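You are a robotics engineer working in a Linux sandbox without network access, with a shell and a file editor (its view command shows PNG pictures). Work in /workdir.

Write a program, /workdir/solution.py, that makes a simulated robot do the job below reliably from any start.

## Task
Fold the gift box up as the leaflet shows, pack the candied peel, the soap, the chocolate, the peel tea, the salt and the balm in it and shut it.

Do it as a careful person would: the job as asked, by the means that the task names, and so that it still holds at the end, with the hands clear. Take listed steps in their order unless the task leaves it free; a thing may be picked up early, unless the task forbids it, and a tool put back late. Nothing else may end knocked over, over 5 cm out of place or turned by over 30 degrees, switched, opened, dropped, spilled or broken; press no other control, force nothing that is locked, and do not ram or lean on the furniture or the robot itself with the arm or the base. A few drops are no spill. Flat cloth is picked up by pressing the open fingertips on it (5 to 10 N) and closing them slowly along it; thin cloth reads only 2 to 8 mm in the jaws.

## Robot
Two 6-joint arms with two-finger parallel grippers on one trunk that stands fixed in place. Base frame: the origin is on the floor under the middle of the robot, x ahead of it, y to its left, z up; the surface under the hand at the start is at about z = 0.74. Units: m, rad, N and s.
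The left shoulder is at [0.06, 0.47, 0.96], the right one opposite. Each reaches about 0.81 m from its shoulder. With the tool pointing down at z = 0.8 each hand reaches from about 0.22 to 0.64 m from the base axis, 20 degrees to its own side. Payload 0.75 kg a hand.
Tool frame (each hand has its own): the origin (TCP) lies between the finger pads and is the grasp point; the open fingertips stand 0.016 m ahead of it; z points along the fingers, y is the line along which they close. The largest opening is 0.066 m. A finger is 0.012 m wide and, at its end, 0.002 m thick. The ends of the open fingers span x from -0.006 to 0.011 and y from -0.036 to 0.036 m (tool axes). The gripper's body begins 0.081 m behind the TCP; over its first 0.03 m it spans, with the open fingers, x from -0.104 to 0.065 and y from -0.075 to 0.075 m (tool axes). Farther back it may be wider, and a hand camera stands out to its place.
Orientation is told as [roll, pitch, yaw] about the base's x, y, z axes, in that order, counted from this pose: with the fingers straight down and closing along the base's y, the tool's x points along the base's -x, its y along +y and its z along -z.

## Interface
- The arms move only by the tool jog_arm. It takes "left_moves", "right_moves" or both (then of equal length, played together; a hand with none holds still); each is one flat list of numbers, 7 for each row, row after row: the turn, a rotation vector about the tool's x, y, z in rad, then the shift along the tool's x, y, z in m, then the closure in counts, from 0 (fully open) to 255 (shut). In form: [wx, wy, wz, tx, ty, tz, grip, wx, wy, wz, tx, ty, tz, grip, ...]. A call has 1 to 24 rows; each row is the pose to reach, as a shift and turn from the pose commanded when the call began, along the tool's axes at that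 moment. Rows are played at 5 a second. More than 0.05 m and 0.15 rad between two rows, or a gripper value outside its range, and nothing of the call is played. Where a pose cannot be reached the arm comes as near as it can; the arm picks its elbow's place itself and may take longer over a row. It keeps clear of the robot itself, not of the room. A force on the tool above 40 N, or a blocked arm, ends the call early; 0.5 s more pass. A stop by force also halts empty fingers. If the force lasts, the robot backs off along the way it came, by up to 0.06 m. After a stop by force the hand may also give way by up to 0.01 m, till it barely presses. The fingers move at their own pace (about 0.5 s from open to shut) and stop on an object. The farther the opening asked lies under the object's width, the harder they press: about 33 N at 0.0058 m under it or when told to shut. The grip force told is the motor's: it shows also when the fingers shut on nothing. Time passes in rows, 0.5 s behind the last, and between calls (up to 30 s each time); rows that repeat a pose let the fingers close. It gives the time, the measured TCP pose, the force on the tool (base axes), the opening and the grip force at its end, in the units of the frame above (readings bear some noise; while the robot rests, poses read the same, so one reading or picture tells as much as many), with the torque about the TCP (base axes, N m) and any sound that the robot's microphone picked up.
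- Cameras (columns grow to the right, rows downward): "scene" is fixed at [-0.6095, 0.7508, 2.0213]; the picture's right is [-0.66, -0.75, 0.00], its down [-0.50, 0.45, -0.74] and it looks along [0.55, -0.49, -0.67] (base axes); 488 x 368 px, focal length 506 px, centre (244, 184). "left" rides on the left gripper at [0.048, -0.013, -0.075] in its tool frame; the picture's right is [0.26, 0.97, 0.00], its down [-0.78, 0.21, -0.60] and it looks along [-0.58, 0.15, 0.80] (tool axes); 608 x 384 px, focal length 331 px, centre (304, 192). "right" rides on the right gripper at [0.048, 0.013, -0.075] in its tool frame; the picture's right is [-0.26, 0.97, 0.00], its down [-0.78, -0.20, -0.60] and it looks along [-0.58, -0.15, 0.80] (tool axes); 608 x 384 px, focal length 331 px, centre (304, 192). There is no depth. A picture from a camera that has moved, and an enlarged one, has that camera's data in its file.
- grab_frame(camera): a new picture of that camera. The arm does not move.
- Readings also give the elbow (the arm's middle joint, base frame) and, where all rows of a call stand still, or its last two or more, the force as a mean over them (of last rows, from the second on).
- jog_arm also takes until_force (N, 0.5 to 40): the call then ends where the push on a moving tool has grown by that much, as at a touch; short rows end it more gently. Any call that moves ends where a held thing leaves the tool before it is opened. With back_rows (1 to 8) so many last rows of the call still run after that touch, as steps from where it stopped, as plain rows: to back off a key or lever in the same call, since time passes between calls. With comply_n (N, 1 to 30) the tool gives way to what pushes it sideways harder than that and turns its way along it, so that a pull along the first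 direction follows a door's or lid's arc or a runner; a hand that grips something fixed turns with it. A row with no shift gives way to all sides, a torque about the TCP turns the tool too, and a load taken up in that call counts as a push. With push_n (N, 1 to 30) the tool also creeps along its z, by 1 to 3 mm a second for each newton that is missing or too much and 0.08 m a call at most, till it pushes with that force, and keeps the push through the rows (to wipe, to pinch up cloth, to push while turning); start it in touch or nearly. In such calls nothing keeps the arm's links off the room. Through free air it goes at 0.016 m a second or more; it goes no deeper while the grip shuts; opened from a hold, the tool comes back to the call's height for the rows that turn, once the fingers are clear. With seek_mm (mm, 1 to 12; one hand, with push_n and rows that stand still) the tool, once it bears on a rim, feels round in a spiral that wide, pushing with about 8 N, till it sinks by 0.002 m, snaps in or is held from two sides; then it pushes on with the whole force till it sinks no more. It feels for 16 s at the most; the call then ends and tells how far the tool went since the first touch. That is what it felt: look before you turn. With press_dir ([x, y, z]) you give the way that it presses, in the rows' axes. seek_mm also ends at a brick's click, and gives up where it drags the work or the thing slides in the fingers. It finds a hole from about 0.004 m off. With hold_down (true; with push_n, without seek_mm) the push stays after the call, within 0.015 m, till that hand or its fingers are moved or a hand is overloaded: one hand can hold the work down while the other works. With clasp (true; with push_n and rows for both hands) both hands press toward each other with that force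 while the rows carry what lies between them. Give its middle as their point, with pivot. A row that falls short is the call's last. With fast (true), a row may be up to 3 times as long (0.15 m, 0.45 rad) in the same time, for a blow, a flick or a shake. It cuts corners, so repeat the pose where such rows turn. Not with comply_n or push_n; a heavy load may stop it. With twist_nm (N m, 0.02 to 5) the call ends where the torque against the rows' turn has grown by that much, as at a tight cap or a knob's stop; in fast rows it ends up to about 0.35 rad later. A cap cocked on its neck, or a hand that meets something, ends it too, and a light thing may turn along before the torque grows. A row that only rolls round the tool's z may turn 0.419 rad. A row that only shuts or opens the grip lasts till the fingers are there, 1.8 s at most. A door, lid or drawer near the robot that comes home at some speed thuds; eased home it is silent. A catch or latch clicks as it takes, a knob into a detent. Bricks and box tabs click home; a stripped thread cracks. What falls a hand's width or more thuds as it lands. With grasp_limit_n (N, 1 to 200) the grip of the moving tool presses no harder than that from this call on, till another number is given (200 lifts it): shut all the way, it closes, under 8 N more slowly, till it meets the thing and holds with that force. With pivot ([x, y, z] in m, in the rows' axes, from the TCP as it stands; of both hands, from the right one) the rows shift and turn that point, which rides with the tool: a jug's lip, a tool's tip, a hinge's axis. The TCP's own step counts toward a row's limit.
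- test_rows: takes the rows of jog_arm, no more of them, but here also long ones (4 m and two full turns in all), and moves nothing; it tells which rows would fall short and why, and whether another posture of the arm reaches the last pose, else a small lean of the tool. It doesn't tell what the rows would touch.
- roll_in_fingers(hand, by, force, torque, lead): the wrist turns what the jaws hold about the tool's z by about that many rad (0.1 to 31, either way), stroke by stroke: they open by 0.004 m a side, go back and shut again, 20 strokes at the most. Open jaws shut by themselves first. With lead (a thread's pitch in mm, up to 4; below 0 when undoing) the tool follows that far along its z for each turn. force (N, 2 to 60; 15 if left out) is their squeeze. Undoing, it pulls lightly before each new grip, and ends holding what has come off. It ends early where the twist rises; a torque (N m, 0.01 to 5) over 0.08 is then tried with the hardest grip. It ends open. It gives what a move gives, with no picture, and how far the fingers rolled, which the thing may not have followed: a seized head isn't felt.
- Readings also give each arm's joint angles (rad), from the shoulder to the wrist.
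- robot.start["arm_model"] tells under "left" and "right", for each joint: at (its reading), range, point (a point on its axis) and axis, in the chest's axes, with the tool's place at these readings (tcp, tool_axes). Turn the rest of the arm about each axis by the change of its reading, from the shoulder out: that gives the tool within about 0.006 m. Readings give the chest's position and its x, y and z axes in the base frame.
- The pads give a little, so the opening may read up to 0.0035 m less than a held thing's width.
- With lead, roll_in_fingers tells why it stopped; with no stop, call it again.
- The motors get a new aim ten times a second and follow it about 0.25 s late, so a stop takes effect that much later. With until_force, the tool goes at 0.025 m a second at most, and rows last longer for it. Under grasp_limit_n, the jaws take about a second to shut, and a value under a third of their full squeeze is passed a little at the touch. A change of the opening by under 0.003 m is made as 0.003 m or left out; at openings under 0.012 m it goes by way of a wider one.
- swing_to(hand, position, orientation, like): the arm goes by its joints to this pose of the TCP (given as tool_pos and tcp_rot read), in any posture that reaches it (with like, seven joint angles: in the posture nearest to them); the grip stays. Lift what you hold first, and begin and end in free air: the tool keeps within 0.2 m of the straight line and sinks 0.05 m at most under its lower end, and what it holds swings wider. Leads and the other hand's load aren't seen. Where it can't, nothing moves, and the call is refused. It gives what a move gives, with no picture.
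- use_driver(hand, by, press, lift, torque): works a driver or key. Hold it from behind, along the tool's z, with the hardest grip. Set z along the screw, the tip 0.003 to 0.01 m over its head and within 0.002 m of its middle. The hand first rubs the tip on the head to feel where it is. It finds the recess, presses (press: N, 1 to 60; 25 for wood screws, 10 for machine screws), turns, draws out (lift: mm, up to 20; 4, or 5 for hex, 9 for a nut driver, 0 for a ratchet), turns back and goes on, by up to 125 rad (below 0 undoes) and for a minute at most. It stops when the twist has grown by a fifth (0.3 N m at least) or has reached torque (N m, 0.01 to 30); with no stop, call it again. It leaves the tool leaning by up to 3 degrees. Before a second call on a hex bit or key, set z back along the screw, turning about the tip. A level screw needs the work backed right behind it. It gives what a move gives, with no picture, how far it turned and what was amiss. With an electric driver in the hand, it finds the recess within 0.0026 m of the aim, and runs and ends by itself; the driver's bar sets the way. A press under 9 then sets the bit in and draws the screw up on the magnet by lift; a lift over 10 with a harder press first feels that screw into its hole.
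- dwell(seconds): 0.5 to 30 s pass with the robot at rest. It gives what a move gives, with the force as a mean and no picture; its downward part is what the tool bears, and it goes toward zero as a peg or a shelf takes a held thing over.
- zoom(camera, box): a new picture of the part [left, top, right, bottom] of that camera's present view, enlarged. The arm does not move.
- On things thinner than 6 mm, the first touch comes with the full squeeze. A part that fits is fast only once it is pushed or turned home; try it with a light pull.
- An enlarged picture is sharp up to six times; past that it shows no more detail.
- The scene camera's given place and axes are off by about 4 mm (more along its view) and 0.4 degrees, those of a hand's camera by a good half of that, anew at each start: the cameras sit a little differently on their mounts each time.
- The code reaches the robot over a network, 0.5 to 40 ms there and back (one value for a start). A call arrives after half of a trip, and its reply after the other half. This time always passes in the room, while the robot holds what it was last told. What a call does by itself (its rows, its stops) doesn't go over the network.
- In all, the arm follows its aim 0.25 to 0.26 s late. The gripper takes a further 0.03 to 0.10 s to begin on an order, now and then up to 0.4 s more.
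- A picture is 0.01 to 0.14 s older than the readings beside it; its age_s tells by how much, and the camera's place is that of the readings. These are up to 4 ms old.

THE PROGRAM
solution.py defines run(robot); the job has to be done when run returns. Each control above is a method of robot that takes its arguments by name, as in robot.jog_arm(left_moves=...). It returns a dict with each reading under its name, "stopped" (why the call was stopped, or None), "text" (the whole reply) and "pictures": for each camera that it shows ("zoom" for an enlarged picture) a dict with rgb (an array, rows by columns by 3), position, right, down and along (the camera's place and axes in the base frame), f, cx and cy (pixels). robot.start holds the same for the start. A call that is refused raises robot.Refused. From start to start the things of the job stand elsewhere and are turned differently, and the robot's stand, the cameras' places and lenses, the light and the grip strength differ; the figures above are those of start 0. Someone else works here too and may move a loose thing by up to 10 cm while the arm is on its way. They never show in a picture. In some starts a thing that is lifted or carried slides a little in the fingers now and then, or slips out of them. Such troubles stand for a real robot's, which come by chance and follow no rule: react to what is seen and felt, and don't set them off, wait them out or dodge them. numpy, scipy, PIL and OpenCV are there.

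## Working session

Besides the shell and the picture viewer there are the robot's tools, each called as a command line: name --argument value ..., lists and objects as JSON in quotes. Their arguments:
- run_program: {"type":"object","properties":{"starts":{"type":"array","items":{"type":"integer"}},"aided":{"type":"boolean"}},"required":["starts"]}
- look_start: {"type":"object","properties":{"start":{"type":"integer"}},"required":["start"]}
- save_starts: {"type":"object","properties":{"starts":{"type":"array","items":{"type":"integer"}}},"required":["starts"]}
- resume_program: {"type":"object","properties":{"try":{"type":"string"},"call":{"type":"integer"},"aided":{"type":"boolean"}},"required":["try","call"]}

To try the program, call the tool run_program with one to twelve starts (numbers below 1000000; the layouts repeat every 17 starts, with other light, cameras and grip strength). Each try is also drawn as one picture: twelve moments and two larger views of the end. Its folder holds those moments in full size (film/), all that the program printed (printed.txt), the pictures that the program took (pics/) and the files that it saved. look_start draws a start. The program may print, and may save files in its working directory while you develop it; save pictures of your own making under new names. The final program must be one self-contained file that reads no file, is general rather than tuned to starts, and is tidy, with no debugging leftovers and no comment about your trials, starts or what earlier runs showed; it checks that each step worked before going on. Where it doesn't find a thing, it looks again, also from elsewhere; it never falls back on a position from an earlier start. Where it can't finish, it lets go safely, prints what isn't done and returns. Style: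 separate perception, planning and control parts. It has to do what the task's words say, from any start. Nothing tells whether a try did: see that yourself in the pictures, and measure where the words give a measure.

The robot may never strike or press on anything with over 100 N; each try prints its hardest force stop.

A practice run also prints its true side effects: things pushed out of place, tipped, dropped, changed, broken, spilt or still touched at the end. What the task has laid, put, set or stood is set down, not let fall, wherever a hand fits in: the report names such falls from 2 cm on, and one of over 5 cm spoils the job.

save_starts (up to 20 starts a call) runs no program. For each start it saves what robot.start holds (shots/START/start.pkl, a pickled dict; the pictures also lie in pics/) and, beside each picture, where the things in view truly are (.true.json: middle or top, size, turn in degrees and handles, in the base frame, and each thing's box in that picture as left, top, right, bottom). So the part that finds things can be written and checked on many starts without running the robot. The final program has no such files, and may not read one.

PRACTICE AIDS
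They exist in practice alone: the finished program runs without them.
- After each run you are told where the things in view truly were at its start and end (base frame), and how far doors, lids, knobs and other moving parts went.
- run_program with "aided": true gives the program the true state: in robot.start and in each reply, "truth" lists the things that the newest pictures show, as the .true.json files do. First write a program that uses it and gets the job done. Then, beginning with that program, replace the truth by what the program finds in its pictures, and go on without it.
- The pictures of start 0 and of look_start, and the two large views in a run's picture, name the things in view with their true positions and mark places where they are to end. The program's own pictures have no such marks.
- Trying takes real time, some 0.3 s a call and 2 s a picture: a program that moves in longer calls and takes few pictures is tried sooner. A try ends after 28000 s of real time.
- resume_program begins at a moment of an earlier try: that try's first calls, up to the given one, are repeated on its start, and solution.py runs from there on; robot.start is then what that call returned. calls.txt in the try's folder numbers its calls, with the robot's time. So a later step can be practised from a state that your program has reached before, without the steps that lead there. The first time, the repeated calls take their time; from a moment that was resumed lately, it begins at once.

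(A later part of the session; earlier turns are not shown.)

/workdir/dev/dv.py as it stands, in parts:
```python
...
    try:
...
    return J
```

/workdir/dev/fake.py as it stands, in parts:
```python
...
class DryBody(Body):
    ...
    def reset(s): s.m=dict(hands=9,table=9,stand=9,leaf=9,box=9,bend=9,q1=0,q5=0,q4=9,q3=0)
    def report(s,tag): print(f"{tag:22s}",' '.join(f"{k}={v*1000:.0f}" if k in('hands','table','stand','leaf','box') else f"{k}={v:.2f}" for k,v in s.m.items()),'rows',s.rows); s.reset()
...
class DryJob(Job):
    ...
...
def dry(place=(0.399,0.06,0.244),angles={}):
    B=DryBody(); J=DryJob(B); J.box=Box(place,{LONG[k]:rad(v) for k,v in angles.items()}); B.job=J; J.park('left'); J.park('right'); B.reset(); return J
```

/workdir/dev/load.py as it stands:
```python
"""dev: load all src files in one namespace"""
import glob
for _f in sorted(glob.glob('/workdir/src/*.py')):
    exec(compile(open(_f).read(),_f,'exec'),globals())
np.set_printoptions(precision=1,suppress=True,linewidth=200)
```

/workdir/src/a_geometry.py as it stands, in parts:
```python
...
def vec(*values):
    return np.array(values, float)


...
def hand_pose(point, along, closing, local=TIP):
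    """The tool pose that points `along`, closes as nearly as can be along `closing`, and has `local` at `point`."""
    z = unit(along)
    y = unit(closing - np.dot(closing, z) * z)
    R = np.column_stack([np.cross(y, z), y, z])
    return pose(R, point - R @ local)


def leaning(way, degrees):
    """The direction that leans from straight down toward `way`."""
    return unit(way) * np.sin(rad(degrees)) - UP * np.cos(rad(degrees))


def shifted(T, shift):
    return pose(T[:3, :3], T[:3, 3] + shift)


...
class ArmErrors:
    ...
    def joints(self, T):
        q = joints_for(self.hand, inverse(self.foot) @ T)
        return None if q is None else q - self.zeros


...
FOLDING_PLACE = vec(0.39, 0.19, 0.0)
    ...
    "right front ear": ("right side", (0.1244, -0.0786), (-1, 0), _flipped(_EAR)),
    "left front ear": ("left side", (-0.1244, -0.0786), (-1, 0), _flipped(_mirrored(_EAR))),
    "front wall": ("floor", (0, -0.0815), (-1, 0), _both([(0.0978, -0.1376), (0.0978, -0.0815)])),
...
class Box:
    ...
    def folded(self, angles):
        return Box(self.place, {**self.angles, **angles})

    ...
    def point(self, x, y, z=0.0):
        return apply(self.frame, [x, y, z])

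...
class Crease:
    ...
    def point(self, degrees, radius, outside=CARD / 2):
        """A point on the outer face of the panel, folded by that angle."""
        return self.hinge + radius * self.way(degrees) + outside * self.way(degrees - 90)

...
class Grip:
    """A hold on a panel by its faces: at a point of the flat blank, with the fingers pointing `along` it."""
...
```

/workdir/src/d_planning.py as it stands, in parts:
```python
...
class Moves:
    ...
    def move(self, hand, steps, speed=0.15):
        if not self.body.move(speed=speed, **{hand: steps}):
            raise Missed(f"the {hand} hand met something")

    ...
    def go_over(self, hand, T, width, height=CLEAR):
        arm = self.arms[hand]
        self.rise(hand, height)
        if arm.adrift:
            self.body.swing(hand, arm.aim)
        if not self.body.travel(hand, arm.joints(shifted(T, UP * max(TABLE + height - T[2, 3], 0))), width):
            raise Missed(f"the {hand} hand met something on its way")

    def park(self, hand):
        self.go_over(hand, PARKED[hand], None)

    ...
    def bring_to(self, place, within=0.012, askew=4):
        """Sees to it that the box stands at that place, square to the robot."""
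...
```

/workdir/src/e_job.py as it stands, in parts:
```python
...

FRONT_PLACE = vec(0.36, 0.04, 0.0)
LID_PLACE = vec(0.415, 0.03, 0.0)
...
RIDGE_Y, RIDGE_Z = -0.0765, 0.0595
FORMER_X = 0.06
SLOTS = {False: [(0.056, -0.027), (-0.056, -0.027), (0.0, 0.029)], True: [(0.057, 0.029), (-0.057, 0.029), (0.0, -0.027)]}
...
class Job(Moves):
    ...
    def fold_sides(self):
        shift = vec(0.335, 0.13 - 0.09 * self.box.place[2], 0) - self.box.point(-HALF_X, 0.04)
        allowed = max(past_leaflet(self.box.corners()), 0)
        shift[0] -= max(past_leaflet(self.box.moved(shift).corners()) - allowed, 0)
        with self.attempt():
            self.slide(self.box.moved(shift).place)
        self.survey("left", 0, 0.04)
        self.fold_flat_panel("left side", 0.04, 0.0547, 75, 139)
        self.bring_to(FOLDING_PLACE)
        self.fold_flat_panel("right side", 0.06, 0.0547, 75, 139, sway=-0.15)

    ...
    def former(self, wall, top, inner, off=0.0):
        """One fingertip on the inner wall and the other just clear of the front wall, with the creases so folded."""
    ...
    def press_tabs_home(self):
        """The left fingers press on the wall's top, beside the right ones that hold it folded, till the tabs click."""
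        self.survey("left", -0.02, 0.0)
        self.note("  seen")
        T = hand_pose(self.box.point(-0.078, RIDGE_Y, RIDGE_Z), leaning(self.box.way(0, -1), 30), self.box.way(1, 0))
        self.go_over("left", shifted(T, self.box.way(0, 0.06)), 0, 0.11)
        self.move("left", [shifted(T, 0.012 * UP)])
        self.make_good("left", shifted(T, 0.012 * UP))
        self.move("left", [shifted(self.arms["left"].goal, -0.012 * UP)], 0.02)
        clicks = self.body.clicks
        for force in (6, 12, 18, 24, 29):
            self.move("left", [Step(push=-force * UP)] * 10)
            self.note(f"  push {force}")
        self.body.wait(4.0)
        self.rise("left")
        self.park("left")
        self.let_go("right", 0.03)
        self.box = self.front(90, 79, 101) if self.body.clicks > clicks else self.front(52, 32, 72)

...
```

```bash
        r=s.body.robot; T={t['name']:t for t in r.truth or []}; t=T.get(gift.name)
        log(f"[{r.n}] glance {gift.name} far={gift.foot[:2]*1000} near={seen.foot[:2]*1000 if seen else None} true={t and t['centre']}")
_look=Body.look
def _saving_look(s,hand):
    v=_look(s,hand); r=s.robot
    if isinstance(r,Rec) and r.n>50: pickle.dump(dict(view=v.__dict__|dict(warmth=None,tint=None,hidden=v.hidden>0),truth=r.truth),open(f'view{r.n:04d}.pkl','wb'))
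    return v
Body.look=_saving_look
def load_view(path):
    d=pickle.load(open(path,'rb')); v=View.__new__(View); v.__dict__.update(d['view']); v.hidden=v.hidden.astype(np.float32)
    soft=cv2.GaussianBlur(v.rgb.astype(np.float32),(0,0),0.7); v.warmth=soft[...,0]-soft[...,2]; v.tint=np.log(soft[...,0]+12)-np.log(soft[...,2]+12)
    return v,d['truth']
def save(name,J):
    B=J.body; r=B.robot; B.robot=None; B.reply={k:v for k,v in B.reply.items() if k!='pictures'}
    pickle.dump((r.n,dict(B=B,box=J.box,firm=J.firm)),open(name+'.pkl','wb')); B.robot=r; log('CKPT',name,r.n,tr(r),show=True)
def again(path,robot):
    robot=Rec(robot); S=resume(path,robot); S['B'].__dict__.setdefault('clicks',0); J=DevJob(S['B']); J.box=S['box']; J.firm=S.get('firm',()); return J
STAGES=['get_bearings','fold_sides','fold_ears','fold_front','crease_lid','raise_back_wall','pack','shut']
def stages(robot,after=None,last='shut',**opts):
    J=again(after,robot) if after else DevJob(Body(Rec(robot))); J.__dict__.update(opts)
    first=STAGES.index(after.split('/')[1])+1 if after else 0
    try:
        for n in STAGES[first:STAGES.index(last)+1]: getattr(J,n)(); save(n,J)
    except (Failed,robot.Refused) as why: log('FAILED',J.body.robot.n,why,show=True)
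    return J
'''
s=s.replace("print('  STOP',s.n,r['stopped'])","log('  STOP',s.n,r['stopped'][:90],show='left the tool' not in r['stopped'])")
i=s.index("            for line in r.get('text'"); j=s.index("            return r\n")
s=s[:i]+"            if r.get('heard'): log('  SOUND',s.n,r['heard'],show=True)\n"+s[j:]
open(p,'w').write(s)
E
rm dev/dv.py.new; cat > dev/t1.py <<'E'
import sys; sys.path.insert(0,'/workdir/dev')
from fake import *
def step(J,tag,f):
    try: f()
    except Failed as e: print('FAILED',tag,e)
    J.body.report(tag)
Job.take_=Job.take
def tk(s,*a,**k):
    h=a[0]; mv=s.move
    def m(hand,steps,speed=0.15):
        mv(hand,steps,speed)
        if s.arms[hand].width==0: s.arms[hand].width=0.003
    s.move=m
    try: return s.take_(*a,**k)
    finally: del s.move
DryJob.take=tk
for place in [(0.421,0.048,34),(0.409,0.053,-34),(0.395,0.057,-19),(0.462,0.044,3),(0.389,0.055,5),(0.44,0.025,-17),(0.42,0.064,25)]:
    J=dry((*place[:2],rad(place[2]))); J.note=lambda t:None
    ff=J.fold_flat_panel
    def f(name,*a,**k):
        if name=='left side': print(place,'->',bs(J.box),J.box.point(-HALF_X,0.04)*1000,J.box.corners()[:,0].min())
        ff(name,*a,**k)
    J.fold_flat_panel=f
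    step(J,'sides',J.fold_sides)
step(J,'ears',J.fold_ears)
step(J,'iw',lambda:J.fold_flat_panel("wall top", 0.0, 0.058, 24, 110))
step(J,'slide',lambda:J.slide(FRONT_PLACE,0.03))
step(J,'raise',J.raise_front_wall)
step(J,'roll',J.roll_front_wall); J.box=J.front(90,50,115)
step(J,'tabs',J.press_tabs_home); J.box=J.front(90,79,101).folded(in_radians(TRAY)); J.park('right')
step(J,'lid',J.crease_lid)
step(J,'bw',J.raise_back_wall)
E
python3 - <<'E'
p='/workdir/dev/fake.py'; s=open(p).read()
s=s.replace("def survey(s,hand,x,y,name=None,**how): s.view_of(hand,s.box.point(x,y),**how)","def survey(s,hand,x,y,names=(),distance=0.28,**how): s.view_of(hand,s.box.point(x,y),distance,**how)")
open(p,'w').write(s)
E
cd /tmp && time python3 /workdir/dev/t1.py
```

```text
0 0.07 salt[12.1 13.9] balm[10.7 16.6] | missing ['cand', 'soap', 'choc', 'peel']
1 0.05 salt[ -2.2 -20.1] peel[ -1.2 -22.4] balm[ -6.2 -18.2] | missing ['cand', 'soap', 'choc']
2 0.05 salt[-1.5  8.4] balm[-1.2  6.4] | missing ['cand', 'soap', 'choc', 'peel']
3 0.05 salt[0.3 3.3] balm[-3.9 -3.3] | missing ['cand', 'soap', 'choc', 'peel']
4 0.05 balm[ 6.4 -8.5] salt[ 6.9 -5.7] | missing ['cand', 'soap', 'choc', 'peel']
5 0.05 salt[ 1.2 13.9] cand[ 0.1 12.5] balm[-4.9 15.1] soap[ 2.7 21.2] | missing ['choc', 'peel']
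6 0.05 salt[-5.8 14.2] balm[-6.8 16.9] | missing ['cand', 'soap', 'choc', 'peel']
7 0.05 salt[15.4  3.1] peel[10.8  2.7] balm[21.8  1.2] choc[23.7  4.4] | missing ['cand', 'soap']
8 0.05 salt[-4.1 15.3] | missing ['cand', 'soap', 'choc', 'peel', 'balm']
9 0.06 balm[-1.2 -7.9] choc[-9.5 -8.2] | missing ['cand', 'soap', 'peel', 'salt']
10 0.05 salt[  1.3 -21.5] choc[ -7.2 -21.4] peel[  0.4 -22.7] balm[ -0.2 -20. ] | missing ['cand', 'soap']
11 0.05 soap[-0.7  6.8] balm[-2.7  3.7] | missing ['cand', 'choc', 'peel', 'salt']
12 0.06 salt[ 19.1 -10.7] balm[ 27.4 -14.4] peel[14.5 -8.4] soap[ 21.3 -10. ] choc[27.8 -9.5] | missing ['cand']
13 0.05 soap[0.1 1. ] balm[-4.6 -2.4] salt[-6.4  1.1] peel[-1. -1.] | missing ['cand', 'choc']
14 0.05 salt[ 4.6 -7.8] soap[ 3.7 -5.8] balm[ 5.2 -9.3] | missing ['cand', 'choc', 'peel']
15 0.06 peel[ -5.8 -18.3] salt[ -6. -18.] soap[ -8.1 -19.4] balm[ -8.6 -17.4] | missing ['cand', 'choc']
16 0.07 salt[ 3.3 -1. ] cand[ 1.8 -2. ] balm[ 9.4 -2.3] | missing ['soap', 'choc', 'peel']
(0.421, 0.048, 34) -> (421.0,97.4,34.0)  [318.6  76.6 741.4] 0.15830265841308305
sides                  hands=291 table=29 stand=22 leaf=44 box=32 bend=1.06 q1=0.89 q5=1.31 q4=0.14 q3=2.37 rows 707
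(0.409, 0.053, -34) -> (392.6,96.3,-34.0)  [335.  183.4 741.4] 0.20000978990028992
sides                  hands=376 table=29 stand=22 leaf=44 box=32 bend=0.79 q1=1.07 q5=1.43 q4=0.14 q3=2.37 rows 742
(0.395, 0.057, -19) -> (400.9,90.6,-19.0)  [322.7 159.8 741.4] 0.22121405505986108
sides                  hands=385 table=29 stand=19 leaf=44 box=32 bend=0.82 q1=1.06 q5=1.31 q4=0.14 q3=2.37 rows 725
(0.462, 0.044, 3) -> (433.5,90.4,3.0)  [335.  125.3 741.4] 0.2780902930245334
sides                  hands=364 table=29 stand=22 leaf=44 box=32 bend=0.82 q1=1.06 q5=1.31 q4=0.14 q3=2.37 rows 713
(0.389, 0.055, 5) -> (434.6,90.7,5.0)  [335.  122.1 741.4] 0.2733380778952438
sides                  hands=359 table=29 stand=22 leaf=44 box=32 bend=0.83 q1=1.05 q5=1.31 q4=0.14 q3=2.37 rows 711
(0.44, 0.025, -17) -> (415.6,90.2,-17.0)  [335.  156.7 741.4] 0.23821674906336304
sides                  hands=385 table=29 stand=22 leaf=44 box=32 bend=0.74 q1=1.10 q5=1.31 q4=0.14 q3=2.37 rows 728
(0.42, 0.064, 25) -> (420.0,95.3,25.0)  [315.6  90.7 741.4] 0.18263325805976843
sides                  hands=312 table=29 stand=16 leaf=44 box=32 bend=1.06 q1=0.92 q5=1.31 q4=0.14 q3=2.37 rows 705
FAILED ears the left hand cannot reach the right front ear
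ears                   hands=202 table=34 stand=33 leaf=81 box=59 bend=1.28 q1=0.75 q5=2.26 q4=0.42 q3=1.18 rows 950
iw                     hands=0 table=47 stand=111 leaf=140 box=26 bend=0.52 q1=1.07 q5=0.97 q4=0.55 q3=1.25 rows 1074
slide                  hands=60 table=40 stand=132 leaf=106 box=2 bend=1.12 q1=0.69 q5=0.59 q4=0.53 q3=1.12 rows 1108
raise                  hands=35 table=24 stand=83 leaf=188 box=11 bend=0.65 q1=0.89 q5=1.06 q4=0.42 q3=1.74 rows 1195
FAILED roll the front wall is not between the fingers
roll                   hands=31 table=46 stand=97 leaf=112 box=1 bend=0.58 q1=1.05 q5=0.90 q4=0.64 q3=1.46 rows 1291
tabs                   hands=0 table=40 stand=34 leaf=124 box=21 bend=0.53 q1=1.05 q5=1.04 q4=0.51 q3=1.08 rows 1416
lid                    hands=266 table=29 stand=30 leaf=26 box=15 bend=0.46 q1=1.01 q5=1.24 q4=0.44 q3=1.46 rows 2325
bw                     hands=94 table=20 stand=35 leaf=165 box=1 bend=1.02 q1=0.71 q5=1.30 q4=0.64 q3=1.98 rows 2565
real	0m25.481s
user	0m25.495s
sys	0m0.075s
```

```bash
cd /tmp && cat > /workdir/dev/t2.py <<'E'
import sys; sys.path.insert(0,'/workdir/dev')
from fake import *
np.set_printoptions(precision=2)
J=dry((0.39,0.19,0),dict(RS=79,LS=79)); L=J.arms['left']
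for place in ((0.39,0.19,0),(0.37,0.19,0),(0.37,0.22,0)):
  J.box=Box(place,J.box.angles)
  for name in ('right front ear','left front ear'):
    wall,(x,y),_,_=PANELS[name]
    for side in (1,-1):
        g=Grip(name,(np.sign(x)*0.131,np.sign(y)*0.119,0),(-np.sign(x),0),side)
        print(place,name,side,[L.errors.joints(g.on(J.box.folded({wall:rad(87),name:rad(a)}))) for a in (0,155)])
J=dry((0.36,0.04,0),dict(RS=89,LS=89,FW=90,WT=50,IW=115,RFE=90,LFE=90,RBE=88,LBE=88)); B=J.body
S=J.former(90,90,90); J.go_over('right',S.tool,0.02); J.move('right',[S]); B.reset()
for x,y,d,way in ((-0.02,0,0.28,None),(-0.03,0.03,0.28,None),(-0.03,0.02,0.33,None),(-0.03,0.06,0.3,None)):
  for slope in (66,54):
    J.park('left'); B.reset(); J.survey('left',x,y,distance=d,slope=slope); B.report(f'{x} {y} {d} {slope}')
J.park('left'); B.reset()
T = hand_pose(J.box.point(-0.078, RIDGE_Y, RIDGE_Z), leaning(J.box.way(0, -1), 30), J.box.way(1, 0))
J.go_over("left", shifted(T, J.box.way(0, 0.06)), 0, 0.11); B.report('over'); J.move('left',[shifted(T,0.012*UP),T]); B.report('down')
E
python3 /workdir/dev/t2.py
```

```text
(0.39, 0.19, 0) right front ear 1 [array([0.73, 1.11, 0.63, 0.04, 1.45, 2.3 ]), array([ 0.65,  0.83,  1.17,  0.03,  1.18, -0.49])]
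(0.39, 0.19, 0) right front ear -1 [array([ 0.74,  1.16,  0.53,  0.04,  1.49, -0.83]), array([0.65, 0.81, 1.22, 0.03, 1.16, 2.64])]
(0.39, 0.19, 0) left front ear 1 [array([ 1.07,  0.61,  1.61, -0.06,  0.9 , -0.46]), array([ 0.93,  0.45,  1.9 , -0.06,  0.76,  2.1 ])]
(0.39, 0.19, 0) left front ear -1 [array([ 1.06,  0.59,  1.65, -0.06,  0.88,  2.67]), array([ 0.94,  0.46,  1.88, -0.06,  0.77, -1.02])]
(0.37, 0.19, 0) right front ear 1 [array([0.76, 1.01, 0.81, 0.04, 1.35, 2.32]), array([ 0.68,  0.78,  1.27,  0.04,  1.13, -0.47])]
(0.37, 0.19, 0) right front ear -1 [array([ 0.77,  1.05,  0.75,  0.04,  1.38, -0.81]), array([0.67, 0.76, 1.32, 0.04, 1.11, 2.66])]
(0.37, 0.19, 0) left front ear 1 [array([ 1.11,  0.58,  1.66, -0.06,  0.88, -0.42]), array([ 0.97,  0.43,  1.95, -0.06,  0.74,  2.15])]
(0.37, 0.19, 0) left front ear -1 [array([ 1.1 ,  0.57,  1.69, -0.06,  0.86,  2.71]), array([ 0.99,  0.44,  1.93, -0.06,  0.75, -0.97])]
(0.37, 0.22, 0) right front ear 1 [array([0.72, 0.92, 1.  , 0.04, 1.26, 2.27]), array([ 0.63,  0.72,  1.39,  0.04,  1.08, -0.52])]
(0.37, 0.22, 0) right front ear -1 [array([ 0.73,  0.94,  0.96,  0.04,  1.28, -0.86]), array([0.62, 0.7 , 1.43, 0.04, 1.06, 2.61])]
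(0.37, 0.22, 0) left front ear 1 [array([ 1.08,  0.52,  1.78, -0.06,  0.82, -0.45]), array([ 0.92,  0.37,  2.05, -0.07,  0.69,  2.11])]
(0.37, 0.22, 0) left front ear -1 [array([ 1.07,  0.5 ,  1.82, -0.06,  0.8 ,  2.68]), array([ 0.94,  0.38,  2.03, -0.07,  0.7 , -1.02])]
-0.02 0 0.28 66        hands=8 table=246 stand=80 leaf=264 box=191 bend=1.30 q1=0.39 q5=0.32 q4=1.30 q3=0.00 rows 41
-0.02 0 0.28 54        hands=56 table=214 stand=61 leaf=276 box=170 bend=1.69 q1=0.19 q5=0.32 q4=0.91 q3=0.00 rows 61
-0.03 0.03 0.28 66     hands=33 table=246 stand=72 leaf=270 box=193 bend=1.45 q1=0.30 q5=0.32 q4=1.24 q3=0.00 rows 81
-0.03 0.03 0.28 54     hands=80 table=214 stand=54 leaf=280 box=180 bend=1.81 q1=0.10 q5=0.32 q4=0.87 q3=0.00 rows 101
-0.03 0.02 0.33 66     hands=58 table=292 stand=115 leaf=278 box=239 bend=1.41 q1=0.21 q5=0.32 q4=1.31 q3=0.00 rows 121
-0.03 0.02 0.33 54     hands=134 table=255 stand=89 leaf=286 box=226 bend=1.82 q1=0.00 q5=0.32 q4=0.99 q3=0.00 rows 141
-0.03 0.06 0.3 66      hands=56 table=264 stand=88 leaf=278 box=218 bend=1.56 q1=0.18 q5=0.32 q4=1.25 q3=0.00 rows 161
-0.03 0.06 0.3 54      hands=139 table=231 stand=65 leaf=285 box=212 bend=1.83 q1=0.00 q5=0.32 q4=0.90 q3=0.00 rows 181
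over                   hands=21 table=132 stand=64 leaf=265 box=76 bend=1.64 q1=0.41 q5=1.04 q4=0.52 q3=0.59 rows 206
down                   hands=2 table=99 stand=34 leaf=298 box=43 bend=1.41 q1=0.61 q5=0.99 q4=0.51 q3=0.56 rows 210
```

```bash
cd /workdir && sed -i 's/^FOLDING_PLACE = .*/FOLDING_PLACE = vec(0.388, 0.205, 0.0)/' src/a_geometry.py && python3 - <<'E'
p='src/e_job.py'; s=open(p).read()
s=s.replace("FRONT_PLACE = vec(0.36, 0.04, 0.0)","EAR_PLACE = vec(0.368, 0.21, 0.0)\nFRONT_PLACE = vec(0.355, 0.04, 0.0)").replace("FORMER_X = 0.06","FORMER_X = 0.067")
s=s.replace('''        self.bring_to(FOLDING_PLACE)
        for name, hold''','''        self.bring_to(EAR_PLACE)
        for name, hold''')
s=s.replace('self.survey("left", -0.02, 0.0)','self.survey("left", -0.03, 0.01, distance=0.3, slope=54)')
open(p,'w').write(s)
E
cat > solution.py <<'E'
import sys; sys.path.insert(0,'/workdir/dev')
from dv import *
def run(robot):
    stages(robot,None,'pack')
E
```

```text
(no output)
```

run_program --starts '[11,12]' --aided true

```text
start 11: the program ran to its end; ended at 979 s after 584 calls; force stops 1, the hardest at 40 N; side effects: none; picture: runs/063_start11/film.png
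truly, at the start (base frame, m): gift box middle [0.399, 0.06, 0.741], turned 14.0 degrees; candied peel middle [0.353, -0.23, 0.749], turned -71.0 degrees; gift box inside top [0.398, 0.061, 0.743], turned 14.0 degrees; soap middle [0.479, -0.242, 0.749], turned -123.0 degrees; chocolate middle [0.572, -0.156, 0.748], turned -77.0 degrees; peel tea middle [0.299, -0.372, 0.749], turned -97.0 degrees; salt middle [0.419, -0.365, 0.749], turned -114.0 degrees; balm middle [0.607, -0.331, 0.748], turned -76.0 degrees; gift box left side middle [0.278, 0.029, 0.741], turned to 0.0 degrees (shut 90.0, open 0.0); gift box left front ear middle [0.305, -0.075, 0.741], turned to -0.0 degrees (shut 90.0, open 0.0); gift box left back ear middle [0.252, 0.133, 0.741], turned to 0.0 degrees (shut 90.0, open 0.0); gift box front wall middle [0.426, -0.046, 0.741], turned to -0.0 degrees (shut 90.0, open 0.0); gift box wall top middle [0.433, -0.076, 0.741], turned to -0.0 degrees (shut 90.0, open 0.0); gift box back wall middle [0.372, 0.166, 0.741], turned to -0.0 degrees (shut 90.0, open 0.0); gift box inner wall middle [0.441, -0.106, 0.741], turned to -0.0 degrees (shut 90.0, open 0.0); gift box left lid wing middle [0.236, 0.242, 0.741], turned to 0.0 degrees (shut 90.0, open 0.0)
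truly, at the end (base frame, m): gift box middle [0.371, 0.048, 0.742], turned 3.0 degrees; candied peel middle [0.353, -0.226, 0.749], turned -72.0 degrees; gift box inside top [0.37, 0.049, 0.743], turned 3.0 degrees; soap middle [0.479, -0.242, 0.749], turned -123.0 degrees; chocolate middle [0.572, -0.156, 0.748], turned -77.0 degrees; peel tea middle [0.299, -0.372, 0.749], turned -97.0 degrees; salt middle [0.419, -0.365, 0.749], turned -114.0 degrees; balm middle [0.607, -0.331, 0.748], turned -76.0 degrees; gift box right back ear middle [0.44, 0.137, 0.774], turned to 73.7 degrees (shut 90.0, open 0.0); gift box inner wall middle [0.375, -0.044, 0.807], turned to 70.7 degrees (shut 90.0, open 0.0); gift box left back ear middle [0.294, 0.124, 0.774], turned to 86.9 degrees (shut 90.0, open 0.0); gift box back wall middle [0.366, 0.157, 0.741], turned to -0.0 degrees (shut 90.0, open 0.0); gift box right side middle [0.472, 0.052, 0.769], turned to 79.6 degrees (shut 90.0, open 0.0); gift box wall top middle [0.376, -0.067, 0.789], turned to 24.3 degrees (shut 90.0, open 0.0); gift box left front ear middle [0.301, -0.033, 0.774], turned to 91.1 degrees (shut 90.0, open 0.0); gift box left side middle [0.269, 0.043, 0.769], turned to 78.7 degrees (shut 90.0, open 0.0)
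truly, parts that move: gift box left side turns from 90 (shut) to 0 (open) degrees: 0 at the start, 0 to 134.1 on the way, 78.7 at the end; gift box left front ear turns from 90 (shut) to 0 (open) degrees: -0 at the start, -0.7 to 154.7 on the way, 91.1 at the end; gift box left back ear turns from 90 (shut) to 0 (open) degrees: 0 at the start, -2.5 to 155.3 on the way, 86.9 at the end; gift box front wall turns from 90 (shut) to 0 (open) degrees: -0 at the start, -3.6 to 94.9 on the way, 54 at the end; gift box wall top turns from 90 (shut) to 0 (open) degrees: -0 at the start, -0.1 to 73.9 on the way, 24.3 at the end; gift box back wall turns from 90 (shut) to 0 (open) degrees: -0 at the start, -0.5 to 0.9 on the way, -0 at the end; gift box inner wall turns from 90 (shut) to 0 (open) degrees: -0 at the start, -1.3 to 123.6 on the way, 70.7 at the end; gift box left lid wing turns from 90 (shut) to 0 (open) degrees: 0 at the start, 0 to 0.1 on the way, 0.1 at the end
CKPT get_bearings 50 box [0.399, 0.06, 0.741] y14 t0 
CKPT fold_sides 238 box [0.367, 0.204, 0.742] y5 t0 RS=79.1 LS=77.4 RBE=-1.3
CKPT fold_ears 340 box [0.363, 0.215, 0.742] y1 t0 RS=79.6 LS=78.7 RBE=86.9 LBE=86.9 RFE=87.4 LFE=87.2
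[450] MISSED the front wall is not between the fingers: (369.1,38.7,-0.3) RS=80 LS=78 RBE=90 LBE=87 RFE=89 LFE=87 FW=42 WT=9 IW=21 sh=0.97 | box [0.37, 0.042, 0.741] y0 t0 RS=80.6 RBE=86.2 LBE=86.9 RFE=115.3 FW=87.9 WT=45.8 IW=46.7
  STOP 461 stopped in row 4 (left hand): the force on the tool passed its limit at 40 N (the readings
[462] MISSED the left hand met something: (362.9,86.8,5.4) RS=81 LS=78 RBE=91 LBE=87 RFE=89 LFE=87 FW=53 WT=12 IW=21 sh=0.88 | box [0.38, 0.085, 0.742] y4 t0 RS=92 LS=78.5 RBE=85.5 LBE=86.9 RFE=89.9 LFE=91 FW=53.2
[545] MISSED the front wall is not between the fingers: (368.7,40.5,1.1) RS=83 LS=79 RBE=86 LBE=87 RFE=90 LFE=89 FW=51 WT=18 IW=69 sh=0.94 | box [0.367, 0.04, 0.741] y1 t0 RS=87.8 RBE=73.6 LBE=86.9 RFE=104.5 FW=76.2 WT=13.2 IW=99.4
[577] MISSED the front wall is not between the fingers: (370.1,37.7,1.3) RS=82 LS=78 RBE=85 LBE=87 RFE=90 LFE=89 FW=51 WT=16 IW=65 sh=0.93 | box [0.369, 0.04, 0.741] y1 t0 RS=83.5 RBE=73.6 LBE=86.9 RFE=105.1 FW=74.2 WT=13.3 IW=94.9
FAILED 584 the front wall would not lock

start 12: the program ran to its end; ended at 922 s after 551 calls; force stops 3, the hardest at 44 N; side effects: gift box is still touched; gift box front is still touched; gift box inner is still touched; picture: runs/063_start12/film.png
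truly, at the start (base frame, m): gift box middle [0.421, 0.048, 0.741], turned 34.0 degrees; candied peel middle [0.304, -0.248, 0.749], turned -97.0 degrees; gift box inside top [0.42, 0.049, 0.743], turned 34.0 degrees; soap middle [0.474, -0.271, 0.749], turned -92.0 degrees; chocolate middle [0.569, -0.226, 0.748], turned -63.0 degrees; peel tea middle [0.312, -0.329, 0.749], turned -111.0 degrees; salt middle [0.436, -0.361, 0.749], turned -113.0 degrees; balm middle [0.533, -0.36, 0.748], turned -56.0 degrees; gift box left side middle [0.318, -0.021, 0.741], turned to 0.0 degrees (shut 90.0, open 0.0); gift box left back ear middle [0.258, 0.068, 0.741], turned to 0.0 degrees (shut 90.0, open 0.0); gift box left front ear middle [0.378, -0.111, 0.741], turned to -0.0 degrees (shut 90.0, open 0.0); gift box back wall middle [0.36, 0.139, 0.741], turned to -0.0 degrees (shut 90.0, open 0.0); gift box left lid wing middle [0.206, 0.165, 0.741], turned to 0.0 degrees (shut 90.0, open 0.0); gift box front wall middle [0.482, -0.043, 0.741], turned to -0.0 degrees (shut 90.0, open 0.0); gift box wall top middle [0.499, -0.068, 0.741], turned to -0.0 degrees (shut 90.0, open 0.0); gift box lid middle [0.302, 0.225, 0.741], turned to -0.0 degrees (shut 90.0, open 0.0)
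truly, at the end (base frame, m): gift box middle [0.376, 0.054, 0.741], turned 4.0 degrees; candied peel middle [0.304, -0.248, 0.749], turned -97.0 degrees; gift box inside top [0.376, 0.056, 0.743], turned 4.0 degrees; soap middle [0.474, -0.271, 0.749], turned -92.0 degrees; chocolate middle [0.569, -0.226, 0.748], turned -63.0 degrees; peel tea middle [0.312, -0.329, 0.749], turned -111.0 degrees; salt middle [0.436, -0.361, 0.749], turned -113.0 degrees; balm middle [0.533, -0.36, 0.748], turned -56.0 degrees; gift box right front ear middle [0.452, -0.01, 0.772], turned to 108.7 degrees (shut 90.0, open 0.0); gift box wall top middle [0.381, -0.025, 0.8], turned to 17.0 degrees (shut 90.0, open 0.0); gift box right back ear middle [0.442, 0.142, 0.772], turned to 78.1 degrees (shut 90.0, open 0.0); gift box inner wall middle [0.379, 0.003, 0.797], turned to 83.7 degrees (shut 90.0, open 0.0); gift box back wall middle [0.369, 0.163, 0.742], turned to 0.0 degrees (shut 90.0, open 0.0); gift box front wall middle [0.381, -0.027, 0.769], turned to 91.9 degrees (shut 90.0, open 0.0); gift box right side middle [0.476, 0.06, 0.769], turned to 83.4 degrees (shut 90.0, open 0.0); gift box left back ear middle [0.301, 0.129, 0.772], turned to 86.6 degrees (shut 90.0, open 0.0)
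truly, parts that move: gift box left side turns from 90 (shut) to 0 (open) degrees: 0 at the start, 0 to 134.8 on the way, 78.5 at the end; gift box left back ear turns from 90 (shut) to 0 (open) degrees: 0 at the start, -1.5 to 155.2 on the way, 86.6 at the end; gift box left front ear turns from 90 (shut) to 0 (open) degrees: -0 at the start, -1.8 to 154.8 on the way, 92 at the end; gift box back wall turns from 90 (shut) to 0 (open) degrees: -0 at the start, -0.9 to 0.6 on the way, 0 at the end; gift box left lid wing turns from 90 (shut) to 0 (open) degrees: 0 at the start, 0 to 0 on the way, 0 at the end; gift box front wall turns from 90 (shut) to 0 (open) degrees: -0 at the start, -2.8 to 93.7 on the way, 91.9 at the end; gift box wall top turns from 90 (shut) to 0 (open) degrees: -0 at the start, -0.1 to 37.2 on the way, 17 at the end; gift box lid turns from 90 (shut) to 0 (open) degrees: -0 at the start, -0.1 to 0.1 on the way, -0.1 at the end
CKPT get_bearings 50 box [0.421, 0.048, 0.741] y34 t0 
CKPT fold_sides 234 box [0.374, 0.202, 0.742] y4 t0 RS=78.8 LS=77.1 RBE=-1.2 LBE=-1.2
CKPT fold_ears 346 box [0.366, 0.212, 0.742] y2 t0 RS=79.3 LS=78.6 RBE=86.6 LBE=86.6 RFE=86.9 LFE=86.5
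  STOP 443 stopped in row 4 (left hand): the force on the tool passed its limit at 43 N (the readings
[444] MISSED the left hand met something: (361.5,253.3,-0.1) RS=81 LS=79 RBE=88 LBE=87 RFE=91 LFE=87 WT=34 sh=0.87 | box [0.39, 0.247, 0.742] y0 t0 RS=92 LS=78.3 RBE=84.6 LBE=86.6 RFE=86.9 LFE=86.5
  STOP 455 stopped in row 4 (left hand): the force on the tool passed its limit at 40 N (the readings
[456] MISSED the left hand met something: (384.4,248.0,-0.6) RS=81 LS=80 RBE=88 LBE=87 RFE=91 LFE=86 FW=-1 WT=35 sh=0.91 | box [0.411, 0.243, 0.742] y-2 t0 RS=92 LS=78.2 RBE=81.9 LBE=86.6 RFE=86.9 LFE=86.5
  STOP 468 stopped in row 2 (left hand): the force on the tool passed its limit at 44 N (the readings
[469] MISSED the left hand met something: (405.0,243.9,-1.7) RS=81 LS=79 RBE=87 LBE=87 RFE=91 LFE=86 FW=-1 WT=35 sh=0.93 | box [0.434, 0.24, 0.742] y-2 t0 RS=79.3 LS=78.1 RBE=79.1 LBE=86.6 RFE=86.9 LFE=86.5
[520] MISSED the front wall is not between the fingers: (373.6,37.4,-1.9) RS=80 LS=78 RBE=84 LBE=87 RFE=91 LFE=85 FW=44 WT=11 IW=24 sh=0.98 | box [0.381, 0.037, 0.741] y-1 t0 RS=81.2 RBE=74.5 LBE=86.6 RFE=108.8 FW=92.8 WT=36.7 IW=53.8
FAILED 551 the right hand cannot reach [ 0.4 -0.   0.8]
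```

```bash
cd /workdir && grep -v 'touch\|held [0-9]\|rolled' runs/063_start11/log.txt | cut -c1-250 | head -75; ls runs/063_start11 runs/063_start11/film | head -80 | tr '\n' ' '
```

```text
CKPT get_bearings 50 box [0.399, 0.06, 0.741] y14 t0 
[76]   level -1.9 rise 0.61: L w=65.5 sq=0 F=24 e=[-0.1  0.1  0.8] | 
[86] left side: (422.3,92.0,14.4) LS=6 sh=1.00 | box [0.423, 0.094, 0.742] y15 t0 LS=7.2
[104] left side: (424.0,92.0,14.3) LS=28 sh=0.99 | box [0.424, 0.094, 0.742] y15 t0 LS=26.6
[122] left side: (424.4,91.0,14.1) LS=54 sh=0.98 | box [0.425, 0.093, 0.742] y14 t0 LS=52
[142] left side: (434.3,93.1,15.2) LS=79 sh=0.90 | box [0.435, 0.095, 0.742] y15 t0 LS=78.2
[147]   gripped: L w=2.1 sq=14 F=2 e=[ 0.8  0.8 -1.7] | 
[174]   level -2.6 rise 0.31: L w=65.9 sq=0 F=14 e=[ 0.7 -0.1  0.9] | 
[184] right side: (383.5,202.6,1.1) RS=11 LS=80 sh=0.98 | box [0.384, 0.205, 0.742] y1 t0 RS=10.8 LS=78
[201] right side: (377.2,201.8,3.0) RS=26 LS=78 sh=0.98 | box [0.378, 0.204, 0.742] y3 t0 RS=26.1 LS=77.7
[219] right side: (369.0,201.6,4.5) RS=38 LS=78 sh=0.98 | box [0.37, 0.204, 0.742] y5 t0 RS=37.9 LS=77.4
[238] right side: (366.4,201.2,4.8) RS=80 LS=78 sh=0.99 | box [0.367, 0.204, 0.742] y5 t0 RS=79.1 LS=77.4 RBE=-1.3
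CKPT fold_sides 238 box [0.367, 0.204, 0.742] y5 t0 RS=79.1 LS=77.4 RBE=-1.3
[247]   gripped: L w=2.1 sq=14 F=7 e=[-0.3  0.8 -1.4] | 
[264]   gripped: L w=3.8 sq=19 F=3 e=[-1.3  1.7 -2.2] R w=0.0 sq=19 F=17 e=[-0.4  0.2 -2.3] | 
[271]   turned: L w=2.1 sq=24 F=9 e=[-0.8 -7.3  2.2] R w=0.0 sq=19 F=16 e=[-0.3  1.  -2.3] | 
[278] left back ear: (365.3,211.1,0.2) RS=79 LS=79 LBE=87 sh=0.96 | box [0.365, 0.214, 0.742] y0 t0 LS=78.5 LBE=86.9 RFE=-1.3
[285]   gripped: L w=2.1 sq=24 F=3 e=[-1.9 -0.6 -3.3] R w=0.0 sq=18 F=14 e=[-0.1  1.1 -2.2] | 
[291]   turned: L w=2.1 sq=24 F=9 e=[ 0.2 -4.2  1.4] R w=0.0 sq=18 F=16 e=[-0.2  1.4 -2.2] | 
[298] right back ear: (365.0,212.1,0.3) RS=80 LS=79 RBE=87 LBE=87 sh=0.95 | box [0.365, 0.214, 0.742] y0 t0 LS=78.4 RBE=86.9 LBE=86.9 RFE=-1.3
[303]   gripped: L w=2.1 sq=24 F=4 e=[-3.4 -0.8 -3.1] R w=0.0 sq=19 F=16 e=[-0.1  1.3 -2.3] | 
[310]   turned: L w=2.5 sq=24 F=11 e=[-4.3 -7.6 -1.5] R w=0.0 sq=19 F=14 e=[-0.3  1.6 -2.2] | 
[317] right front ear: (362.5,212.7,0.9) RS=79 LS=79 RBE=87 LBE=87 RFE=88 sh=0.94 | box [0.363, 0.215, 0.742] y1 t0 LS=78.4 RBE=86.9 LBE=86.9 RFE=87.4 FW=-1.4
[328]   gripped: L w=2.1 sq=24 F=6 e=[ 4.1  0.7 -1.2] R w=0.0 sq=19 F=16 e=[ 5.  -0.3  0.4] | 
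[331]   turned: L w=2.1 sq=23 F=9 e=[ 0.3  0.4 -0.2] R w=0.0 sq=18 F=15 e=[ 5.1 -0.3  0.3] | 
[338] left front ear: (362.4,212.5,0.9) RS=80 LS=79 RBE=87 LBE=87 RFE=89 LFE=87 sh=0.91 | box [0.363, 0.215, 0.742] y1 t0 RS=79.6 LS=78.7 LBE=86.9 RFE=87.4 LFE=87.2
CKPT fold_ears 340 box [0.363, 0.215, 0.742] y1 t0 RS=79.6 LS=78.7 RBE=86.9 LBE=86.9 RFE=87.4 LFE=87.2
[355]   level -1.9 rise 0.65: L w=65.7 sq=0 F=15 e=[-0.6  0.5  0.9] | 
[365] wall top: (362.8,224.8,0.4) RS=81 LS=79 RBE=87 LBE=87 RFE=89 LFE=87 WT=3 sh=0.89 | box [0.363, 0.227, 0.742] y1 t0 RS=79.5 LS=78.7 LBE=86.9 RFE=87.4 LFE=87.2 WT=3.5 IW=-1.3
[380]   level -1.9 rise 0.57: L w=65.7 sq=0 F=16 e=[-0.2 -0.2  0.7] | 
[390] wall top: (362.2,236.3,-0.5) RS=81 LS=79 RBE=87 LBE=87 RFE=88 LFE=87 WT=15 sh=0.89 | box [0.363, 0.239, 0.742] y0 t0 RS=79.5 LS=78.6 LBE=86.9 RFE=87.3 LFE=87.2 WT=8.6 IW=7.8
[407] wall top: (362.0,243.1,-1.5) RS=81 LS=79 RBE=87 LBE=87 RFE=89 LFE=87 WT=25 sh=0.89 | box [0.362, 0.246, 0.742] y-1 t0 RS=79.5 LS=78.6 LBE=86.9 RFE=87.3 LFE=87.2 WT=13 IW=13.6
[417] front held: (367.1,36.0,-1.0) RS=80 LS=79 RBE=89 LBE=87 RFE=89 LFE=87 WT=25 sh=0.97 | box [0.368, 0.039, 0.741] y-1 t0 RS=78.9 LS=78.4 RBE=86.2 LBE=86.9 RFE=87.3 LFE=87.2
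[426]   gripped: L w=0.0 sq=0 F=10 e=[-0.4  0.3 -0. ] R w=7.1 sq=18 F=4 e=[0.6 1.  1.9] | 
[431]   raised: L w=0.0 sq=0 F=11 e=[ 0.8  2.4 -0. ] R w=3.6 sq=24 F=13 e=[-2.4  0.1  5.3] | 
[437] front: (369.1,38.7,-0.3) RS=80 LS=78 RBE=90 LBE=87 RFE=89 LFE=87 FW=42 WT=9 IW=21 sh=0.97 | box [0.369, 0.041, 0.741] y0 t0 RS=78.9 LS=78.3 RBE=86.2 LBE=86.9 RFE=88.5 WT=14.5 IW=14.6
[440]   ready: L w=0.0 sq=0 F=11 e=[0.7 2.5 0.1] R w=65.9 sq=0 F=7 e=[ 0.3 -0.3  0.4] | 
[441]   formed [42.  9. 21.]: L w=0.0 sq=0 F=12 e=[0.7 2.5 0.1] R w=65.9 sq=0 F=6 e=[ 1.3 -0.6 -0.6] | 
[442]   formed [70. 15. 30.]: L w=0.0 sq=0 F=10 e=[0.7 2.5 0.1] R w=65.9 sq=0 F=9 e=[ 2.4 -0.3 -0.3] | 
[443]   formed [88. 20. 42.]: L w=0.0 sq=0 F=11 e=[0.7 2.5 0.1] R w=65.7 sq=0 F=6 e=[3.1 0.2 3.1] | 
[444]   formed [90. 20. 68.]: L w=0.0 sq=0 F=10 e=[0.8 2.6 0.1] R w=65.9 sq=0 F=13 e=[4.  2.1 6.7] | 
[445]   formed [90. 22. 93.]: L w=0.0 sq=0 F=10 e=[0.8 2.7 0.1] R w=44.1 sq=0 F=12 e=[ 3.9  6.2 14.8] | 
[446]   formed [ 90.  35. 105.]: L w=0.0 sq=0 F=11 e=[ 0.9  3.  -0.1] R w=35.7 sq=20 F=23 e=[ 4.5  7.8 22.2] | 
[447]   formed [ 90.  60. 105.]: L w=0.0 sq=0 F=10 e=[ 1.1  3.2 -0.2] R w=30.4 sq=24 F=26 e=[ 4.8 12.4 31.4] | 
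[448]   formed [90. 90. 90.]: L w=0.0 sq=0 F=11 e=[ 1.   3.3 -0.1] R w=9.5 sq=1 F=22 e=[ 5.5 18.1 39.1] | 
[450]   squeezed: L w=0.0 sq=0 F=11 e=[ 1.1  3.3 -0.1] R w=0.0 sq=17 F=23 e=[ 5.5 17.4 39.1] | 
[450] MISSED the front wall is not between the fingers: (369.1,38.7,-0.3) RS=80 LS=78 RBE=90 LBE=87 RFE=89 LFE=87 FW=42 WT=9 IW=21 sh=0.97 | box [0.37, 0.042, 0.741] y0 t0 RS=80.6 RBE=86.2 LBE=86.9 RFE=115.3 FW=87.9 WT=45.8 IW=46.7
[457] front: (362.9,86.8,5.4) RS=81 LS=78 RBE=91 LBE=87 RFE=89 LFE=87 FW=53 WT=12 IW=21 sh=0.88 | box [0.363, 0.089, 0.742] y5 t0 RS=79.5 RBE=86.2 LBE=86.9 RFE=89.9 FW=53.6 WT=25.2 IW=24.8
  STOP 461 stopped in row 4 (left hand): the force on the tool passed its limit at 40 N (the readings
[462] MISSED the left hand met something: (362.9,86.8,5.4) RS=81 LS=78 RBE=91 LBE=87 RFE=89 LFE=87 FW=53 WT=12 IW=21 sh=0.88 | box [0.38, 0.085, 0.742] y4 t0 RS=92 LS=78.5 RBE=85.5 LBE=86.9 RFE=89.9 LFE=91 FW=53.2
[468] front: (381.3,83.0,4.4) RS=83 LS=76 RBE=88 LBE=87 RFE=89 LFE=87 FW=54 WT=22 IW=22 sh=0.98 | box [0.38, 0.085, 0.742] y4 t0 RS=79.6 RBE=84.3 LBE=86.9 LFE=91 FW=53.2 WT=25.2 IW=24.8
[483] front held: (366.2,39.1,1.4) RS=80 LS=76 RBE=87 LBE=87 RFE=89 LFE=87 FW=51 WT=20 IW=21 sh=0.91 | box [0.367, 0.042, 0.741] y2 t0 RS=79.3 LS=78.4 RBE=78.7 LBE=86.9 RFE=89.7 FW=51 IW=24.7
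[488]   ready: L w=0.0 sq=0 F=15 e=[-0.2  0.1  0.1] R w=65.9 sq=0 F=5 e=[ 0.4 -0.8 -2.8] | 
[489]   formed [51. 20. 21.]: L w=0.0 sq=0 F=14 e=[-0.2  0.2  0.1] R w=65.9 sq=0 F=9 e=[ 1.4 -0.4 -0.5] | 
[490]   formed [70. 20. 30.]: L w=0.0 sq=0 F=14 e=[-0.2  0.2  0.1] R w=65.9 sq=0 F=9 e=[1.4 0.7 1.1] | 
[491]   formed [88. 20. 42.]: L w=0.0 sq=0 F=14 e=[-0.2  0.2  0.1] R w=65.9 sq=0 F=4 e=[1.2 2.3 3.6] | 
[492]   formed [90. 20. 68.]: L w=0.0 sq=0 F=14 e=[-0.2  0.2  0.1] R w=65.9 sq=0 F=10 e=[1.5 4.3 7.2] | 
[493]   formed [90. 22. 93.]: L w=0.0 sq=0 F=15 e=[-0.2  0.2  0.1] R w=44.7 sq=2 F=12 e=[ 1.7  7.6 12.1] | 
[494]   formed [ 90.  35. 105.]: L w=0.0 sq=0 F=14 e=[ 0.   0.5 -0. ] R w=32.8 sq=13 F=21 e=[ 2.3  4.4 13.2] | 
[495]   formed [ 90.  60. 105.]: L w=0.0 sq=0 F=14 e=[ 0.3  0.8 -0.2] R w=24.8 sq=22 F=21 e=[ 2.7  7.  18.1] | 
[496]   formed [90. 90. 90.]: L w=0.0 sq=0 F=16 e=[ 0.2  0.8 -0.1] R w=21.6 sq=20 F=10 e=[ 2.9  9.  21.6] | 
[498]   squeezed: L w=0.0 sq=0 F=14 e=[ 0.3  0.9 -0.1] R w=11.1 sq=24 F=17 e=[ 3.2  4.1 19.8] | 
[500]   eased: L w=0.0 sq=0 F=14 e=[ 0.1  0.8 -0. ] R w=20.4 sq=4 F=19 e=[-1.3  2.1  2.5] | 
[504]   seen: L w=65.9 sq=0 F=8 e=[ 1.1 -0.1  1.6] R w=20.2 sq=4 F=19 e=[-1.5  2.2  2.6] | 
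[508]   push 6: L w=0.0 sq=0 F=6 e=[-1.6  2.7 -8. ] R w=20.2 sq=4 F=17 e=[-1.5  2.1  2.6] | 
[509]   push 12: L w=0.0 sq=0 F=11 e=[-1.6  3.6 -8.6] R w=17.6 sq=4 F=17 e=[-1.5  1.3  2.7] | 
[510]   push 18: L w=0.0 sq=0 F=16 e=[-1.6  3.8 -8.7] R w=17.4 sq=3 F=17 e=[-1.5  1.2  2.7] | 
[511]   push 24: L w=0.0 sq=0 F=22 e=[-1.7  4.3 -9.5] R w=15.1 sq=4 F=7 e=[-1.6 -0.5  2.6] | 
[512]   push 29: L w=0.0 sq=0 F=26 e=[ -1.7   6.6 -11.8] R w=12.6 sq=4 F=6 e=[-1.4 -0.3  5.1] | 
[521] front: (366.5,44.4,2.2) RS=81 LS=79 RBE=87 LBE=87 RFE=90 LFE=89 FW=53 WT=21 IW=70 sh=0.95 | box [0.367, 0.046, 0.742] y2 t0 RS=80.3 LS=80.3 RFE=87 LFE=87.1 FW=54.3 WT=40.2 IW=69.4
[532] front held: (368.7,40.5,1.1) RS=83 LS=79 RBE=86 LBE=87 RFE=90 LFE=89 FW=51 WT=18 IW=69 sh=0.94 | box [0.367, 0.04, 0.741] y1 t0 RS=79.5 LS=79.7 RBE=73.6 LBE=86.9 RFE=88.7 WT=40.2 IW=69.2
[535]   ready: L w=0.0 sq=0 F=18 e=[ 0.1  0.3 -0.8] R w=65.5 sq=0 F=8 e=[-0.   0.7  0.2] | 
[536]   formed [51. 18. 69.]: L w=0.0 sq=0 F=17 e=[ 0.1  0.3 -0.8] R w=65.5 sq=0 F=8 e=[ 1.6 -0.   0.4] | 
[537]   formed [70. 18. 69.]: L w=0.0 sq=0 F=18 e=[ 0.1  0.3 -0.8] R w=65.5 sq=0 F=9 e=[-0.   2.5  1.1] | 
[538]   formed [88. 20. 69.]: L w=0.0 sq=0 F=18 e=[ 0.1  0.3 -0.8] R w=65.9 sq=0 F=7 e=[-2.4  3.   1.5] | 
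runs/063_start11: calls.txt film film.png fold_ears.pkl fold_sides.pkl get_bearings.pkl log.txt ov0061.png ov0086.png ov0104.png ov0122.png ov0142.png ov0154.png ov0184.png ov0201.png ov0219.png ov0238.png ov0254.png ov0278.png ov0298.png ov0317.png ov0338.png ov0365.png ov0390.png ov0407.png ov0417.png ov0437.png ov0457.png ov0468.png ov0483.png ov0504.png ov0521.png ov0532.png ov0552.png ov0564.png ov0584.png pics printed.txt solution.py view0061.pkl view0086.pkl view0104.pkl view0122.pkl view0142.pkl view0154.pkl view0184.pkl view0201.pkl view0219.pkl view0238.pkl view0254.pkl view0278.pkl view0298.pkl view0317.pkl view0338.pkl view0365.pkl view0390.pkl view0407.pkl view0417.pkl view0437.pkl view0457.pkl view0468.pkl view0483.pkl view0504.pkl view0521.pkl view0532.pkl view0552.pkl view0564.pkl view0584.pkl  runs/063_start11/film: 00_0s.png 01_40s.png 02_80s.png 03_104s.png 04_154s.png 05_224s.png 06_316s.png 07_440s.png 08_612s.png 
```

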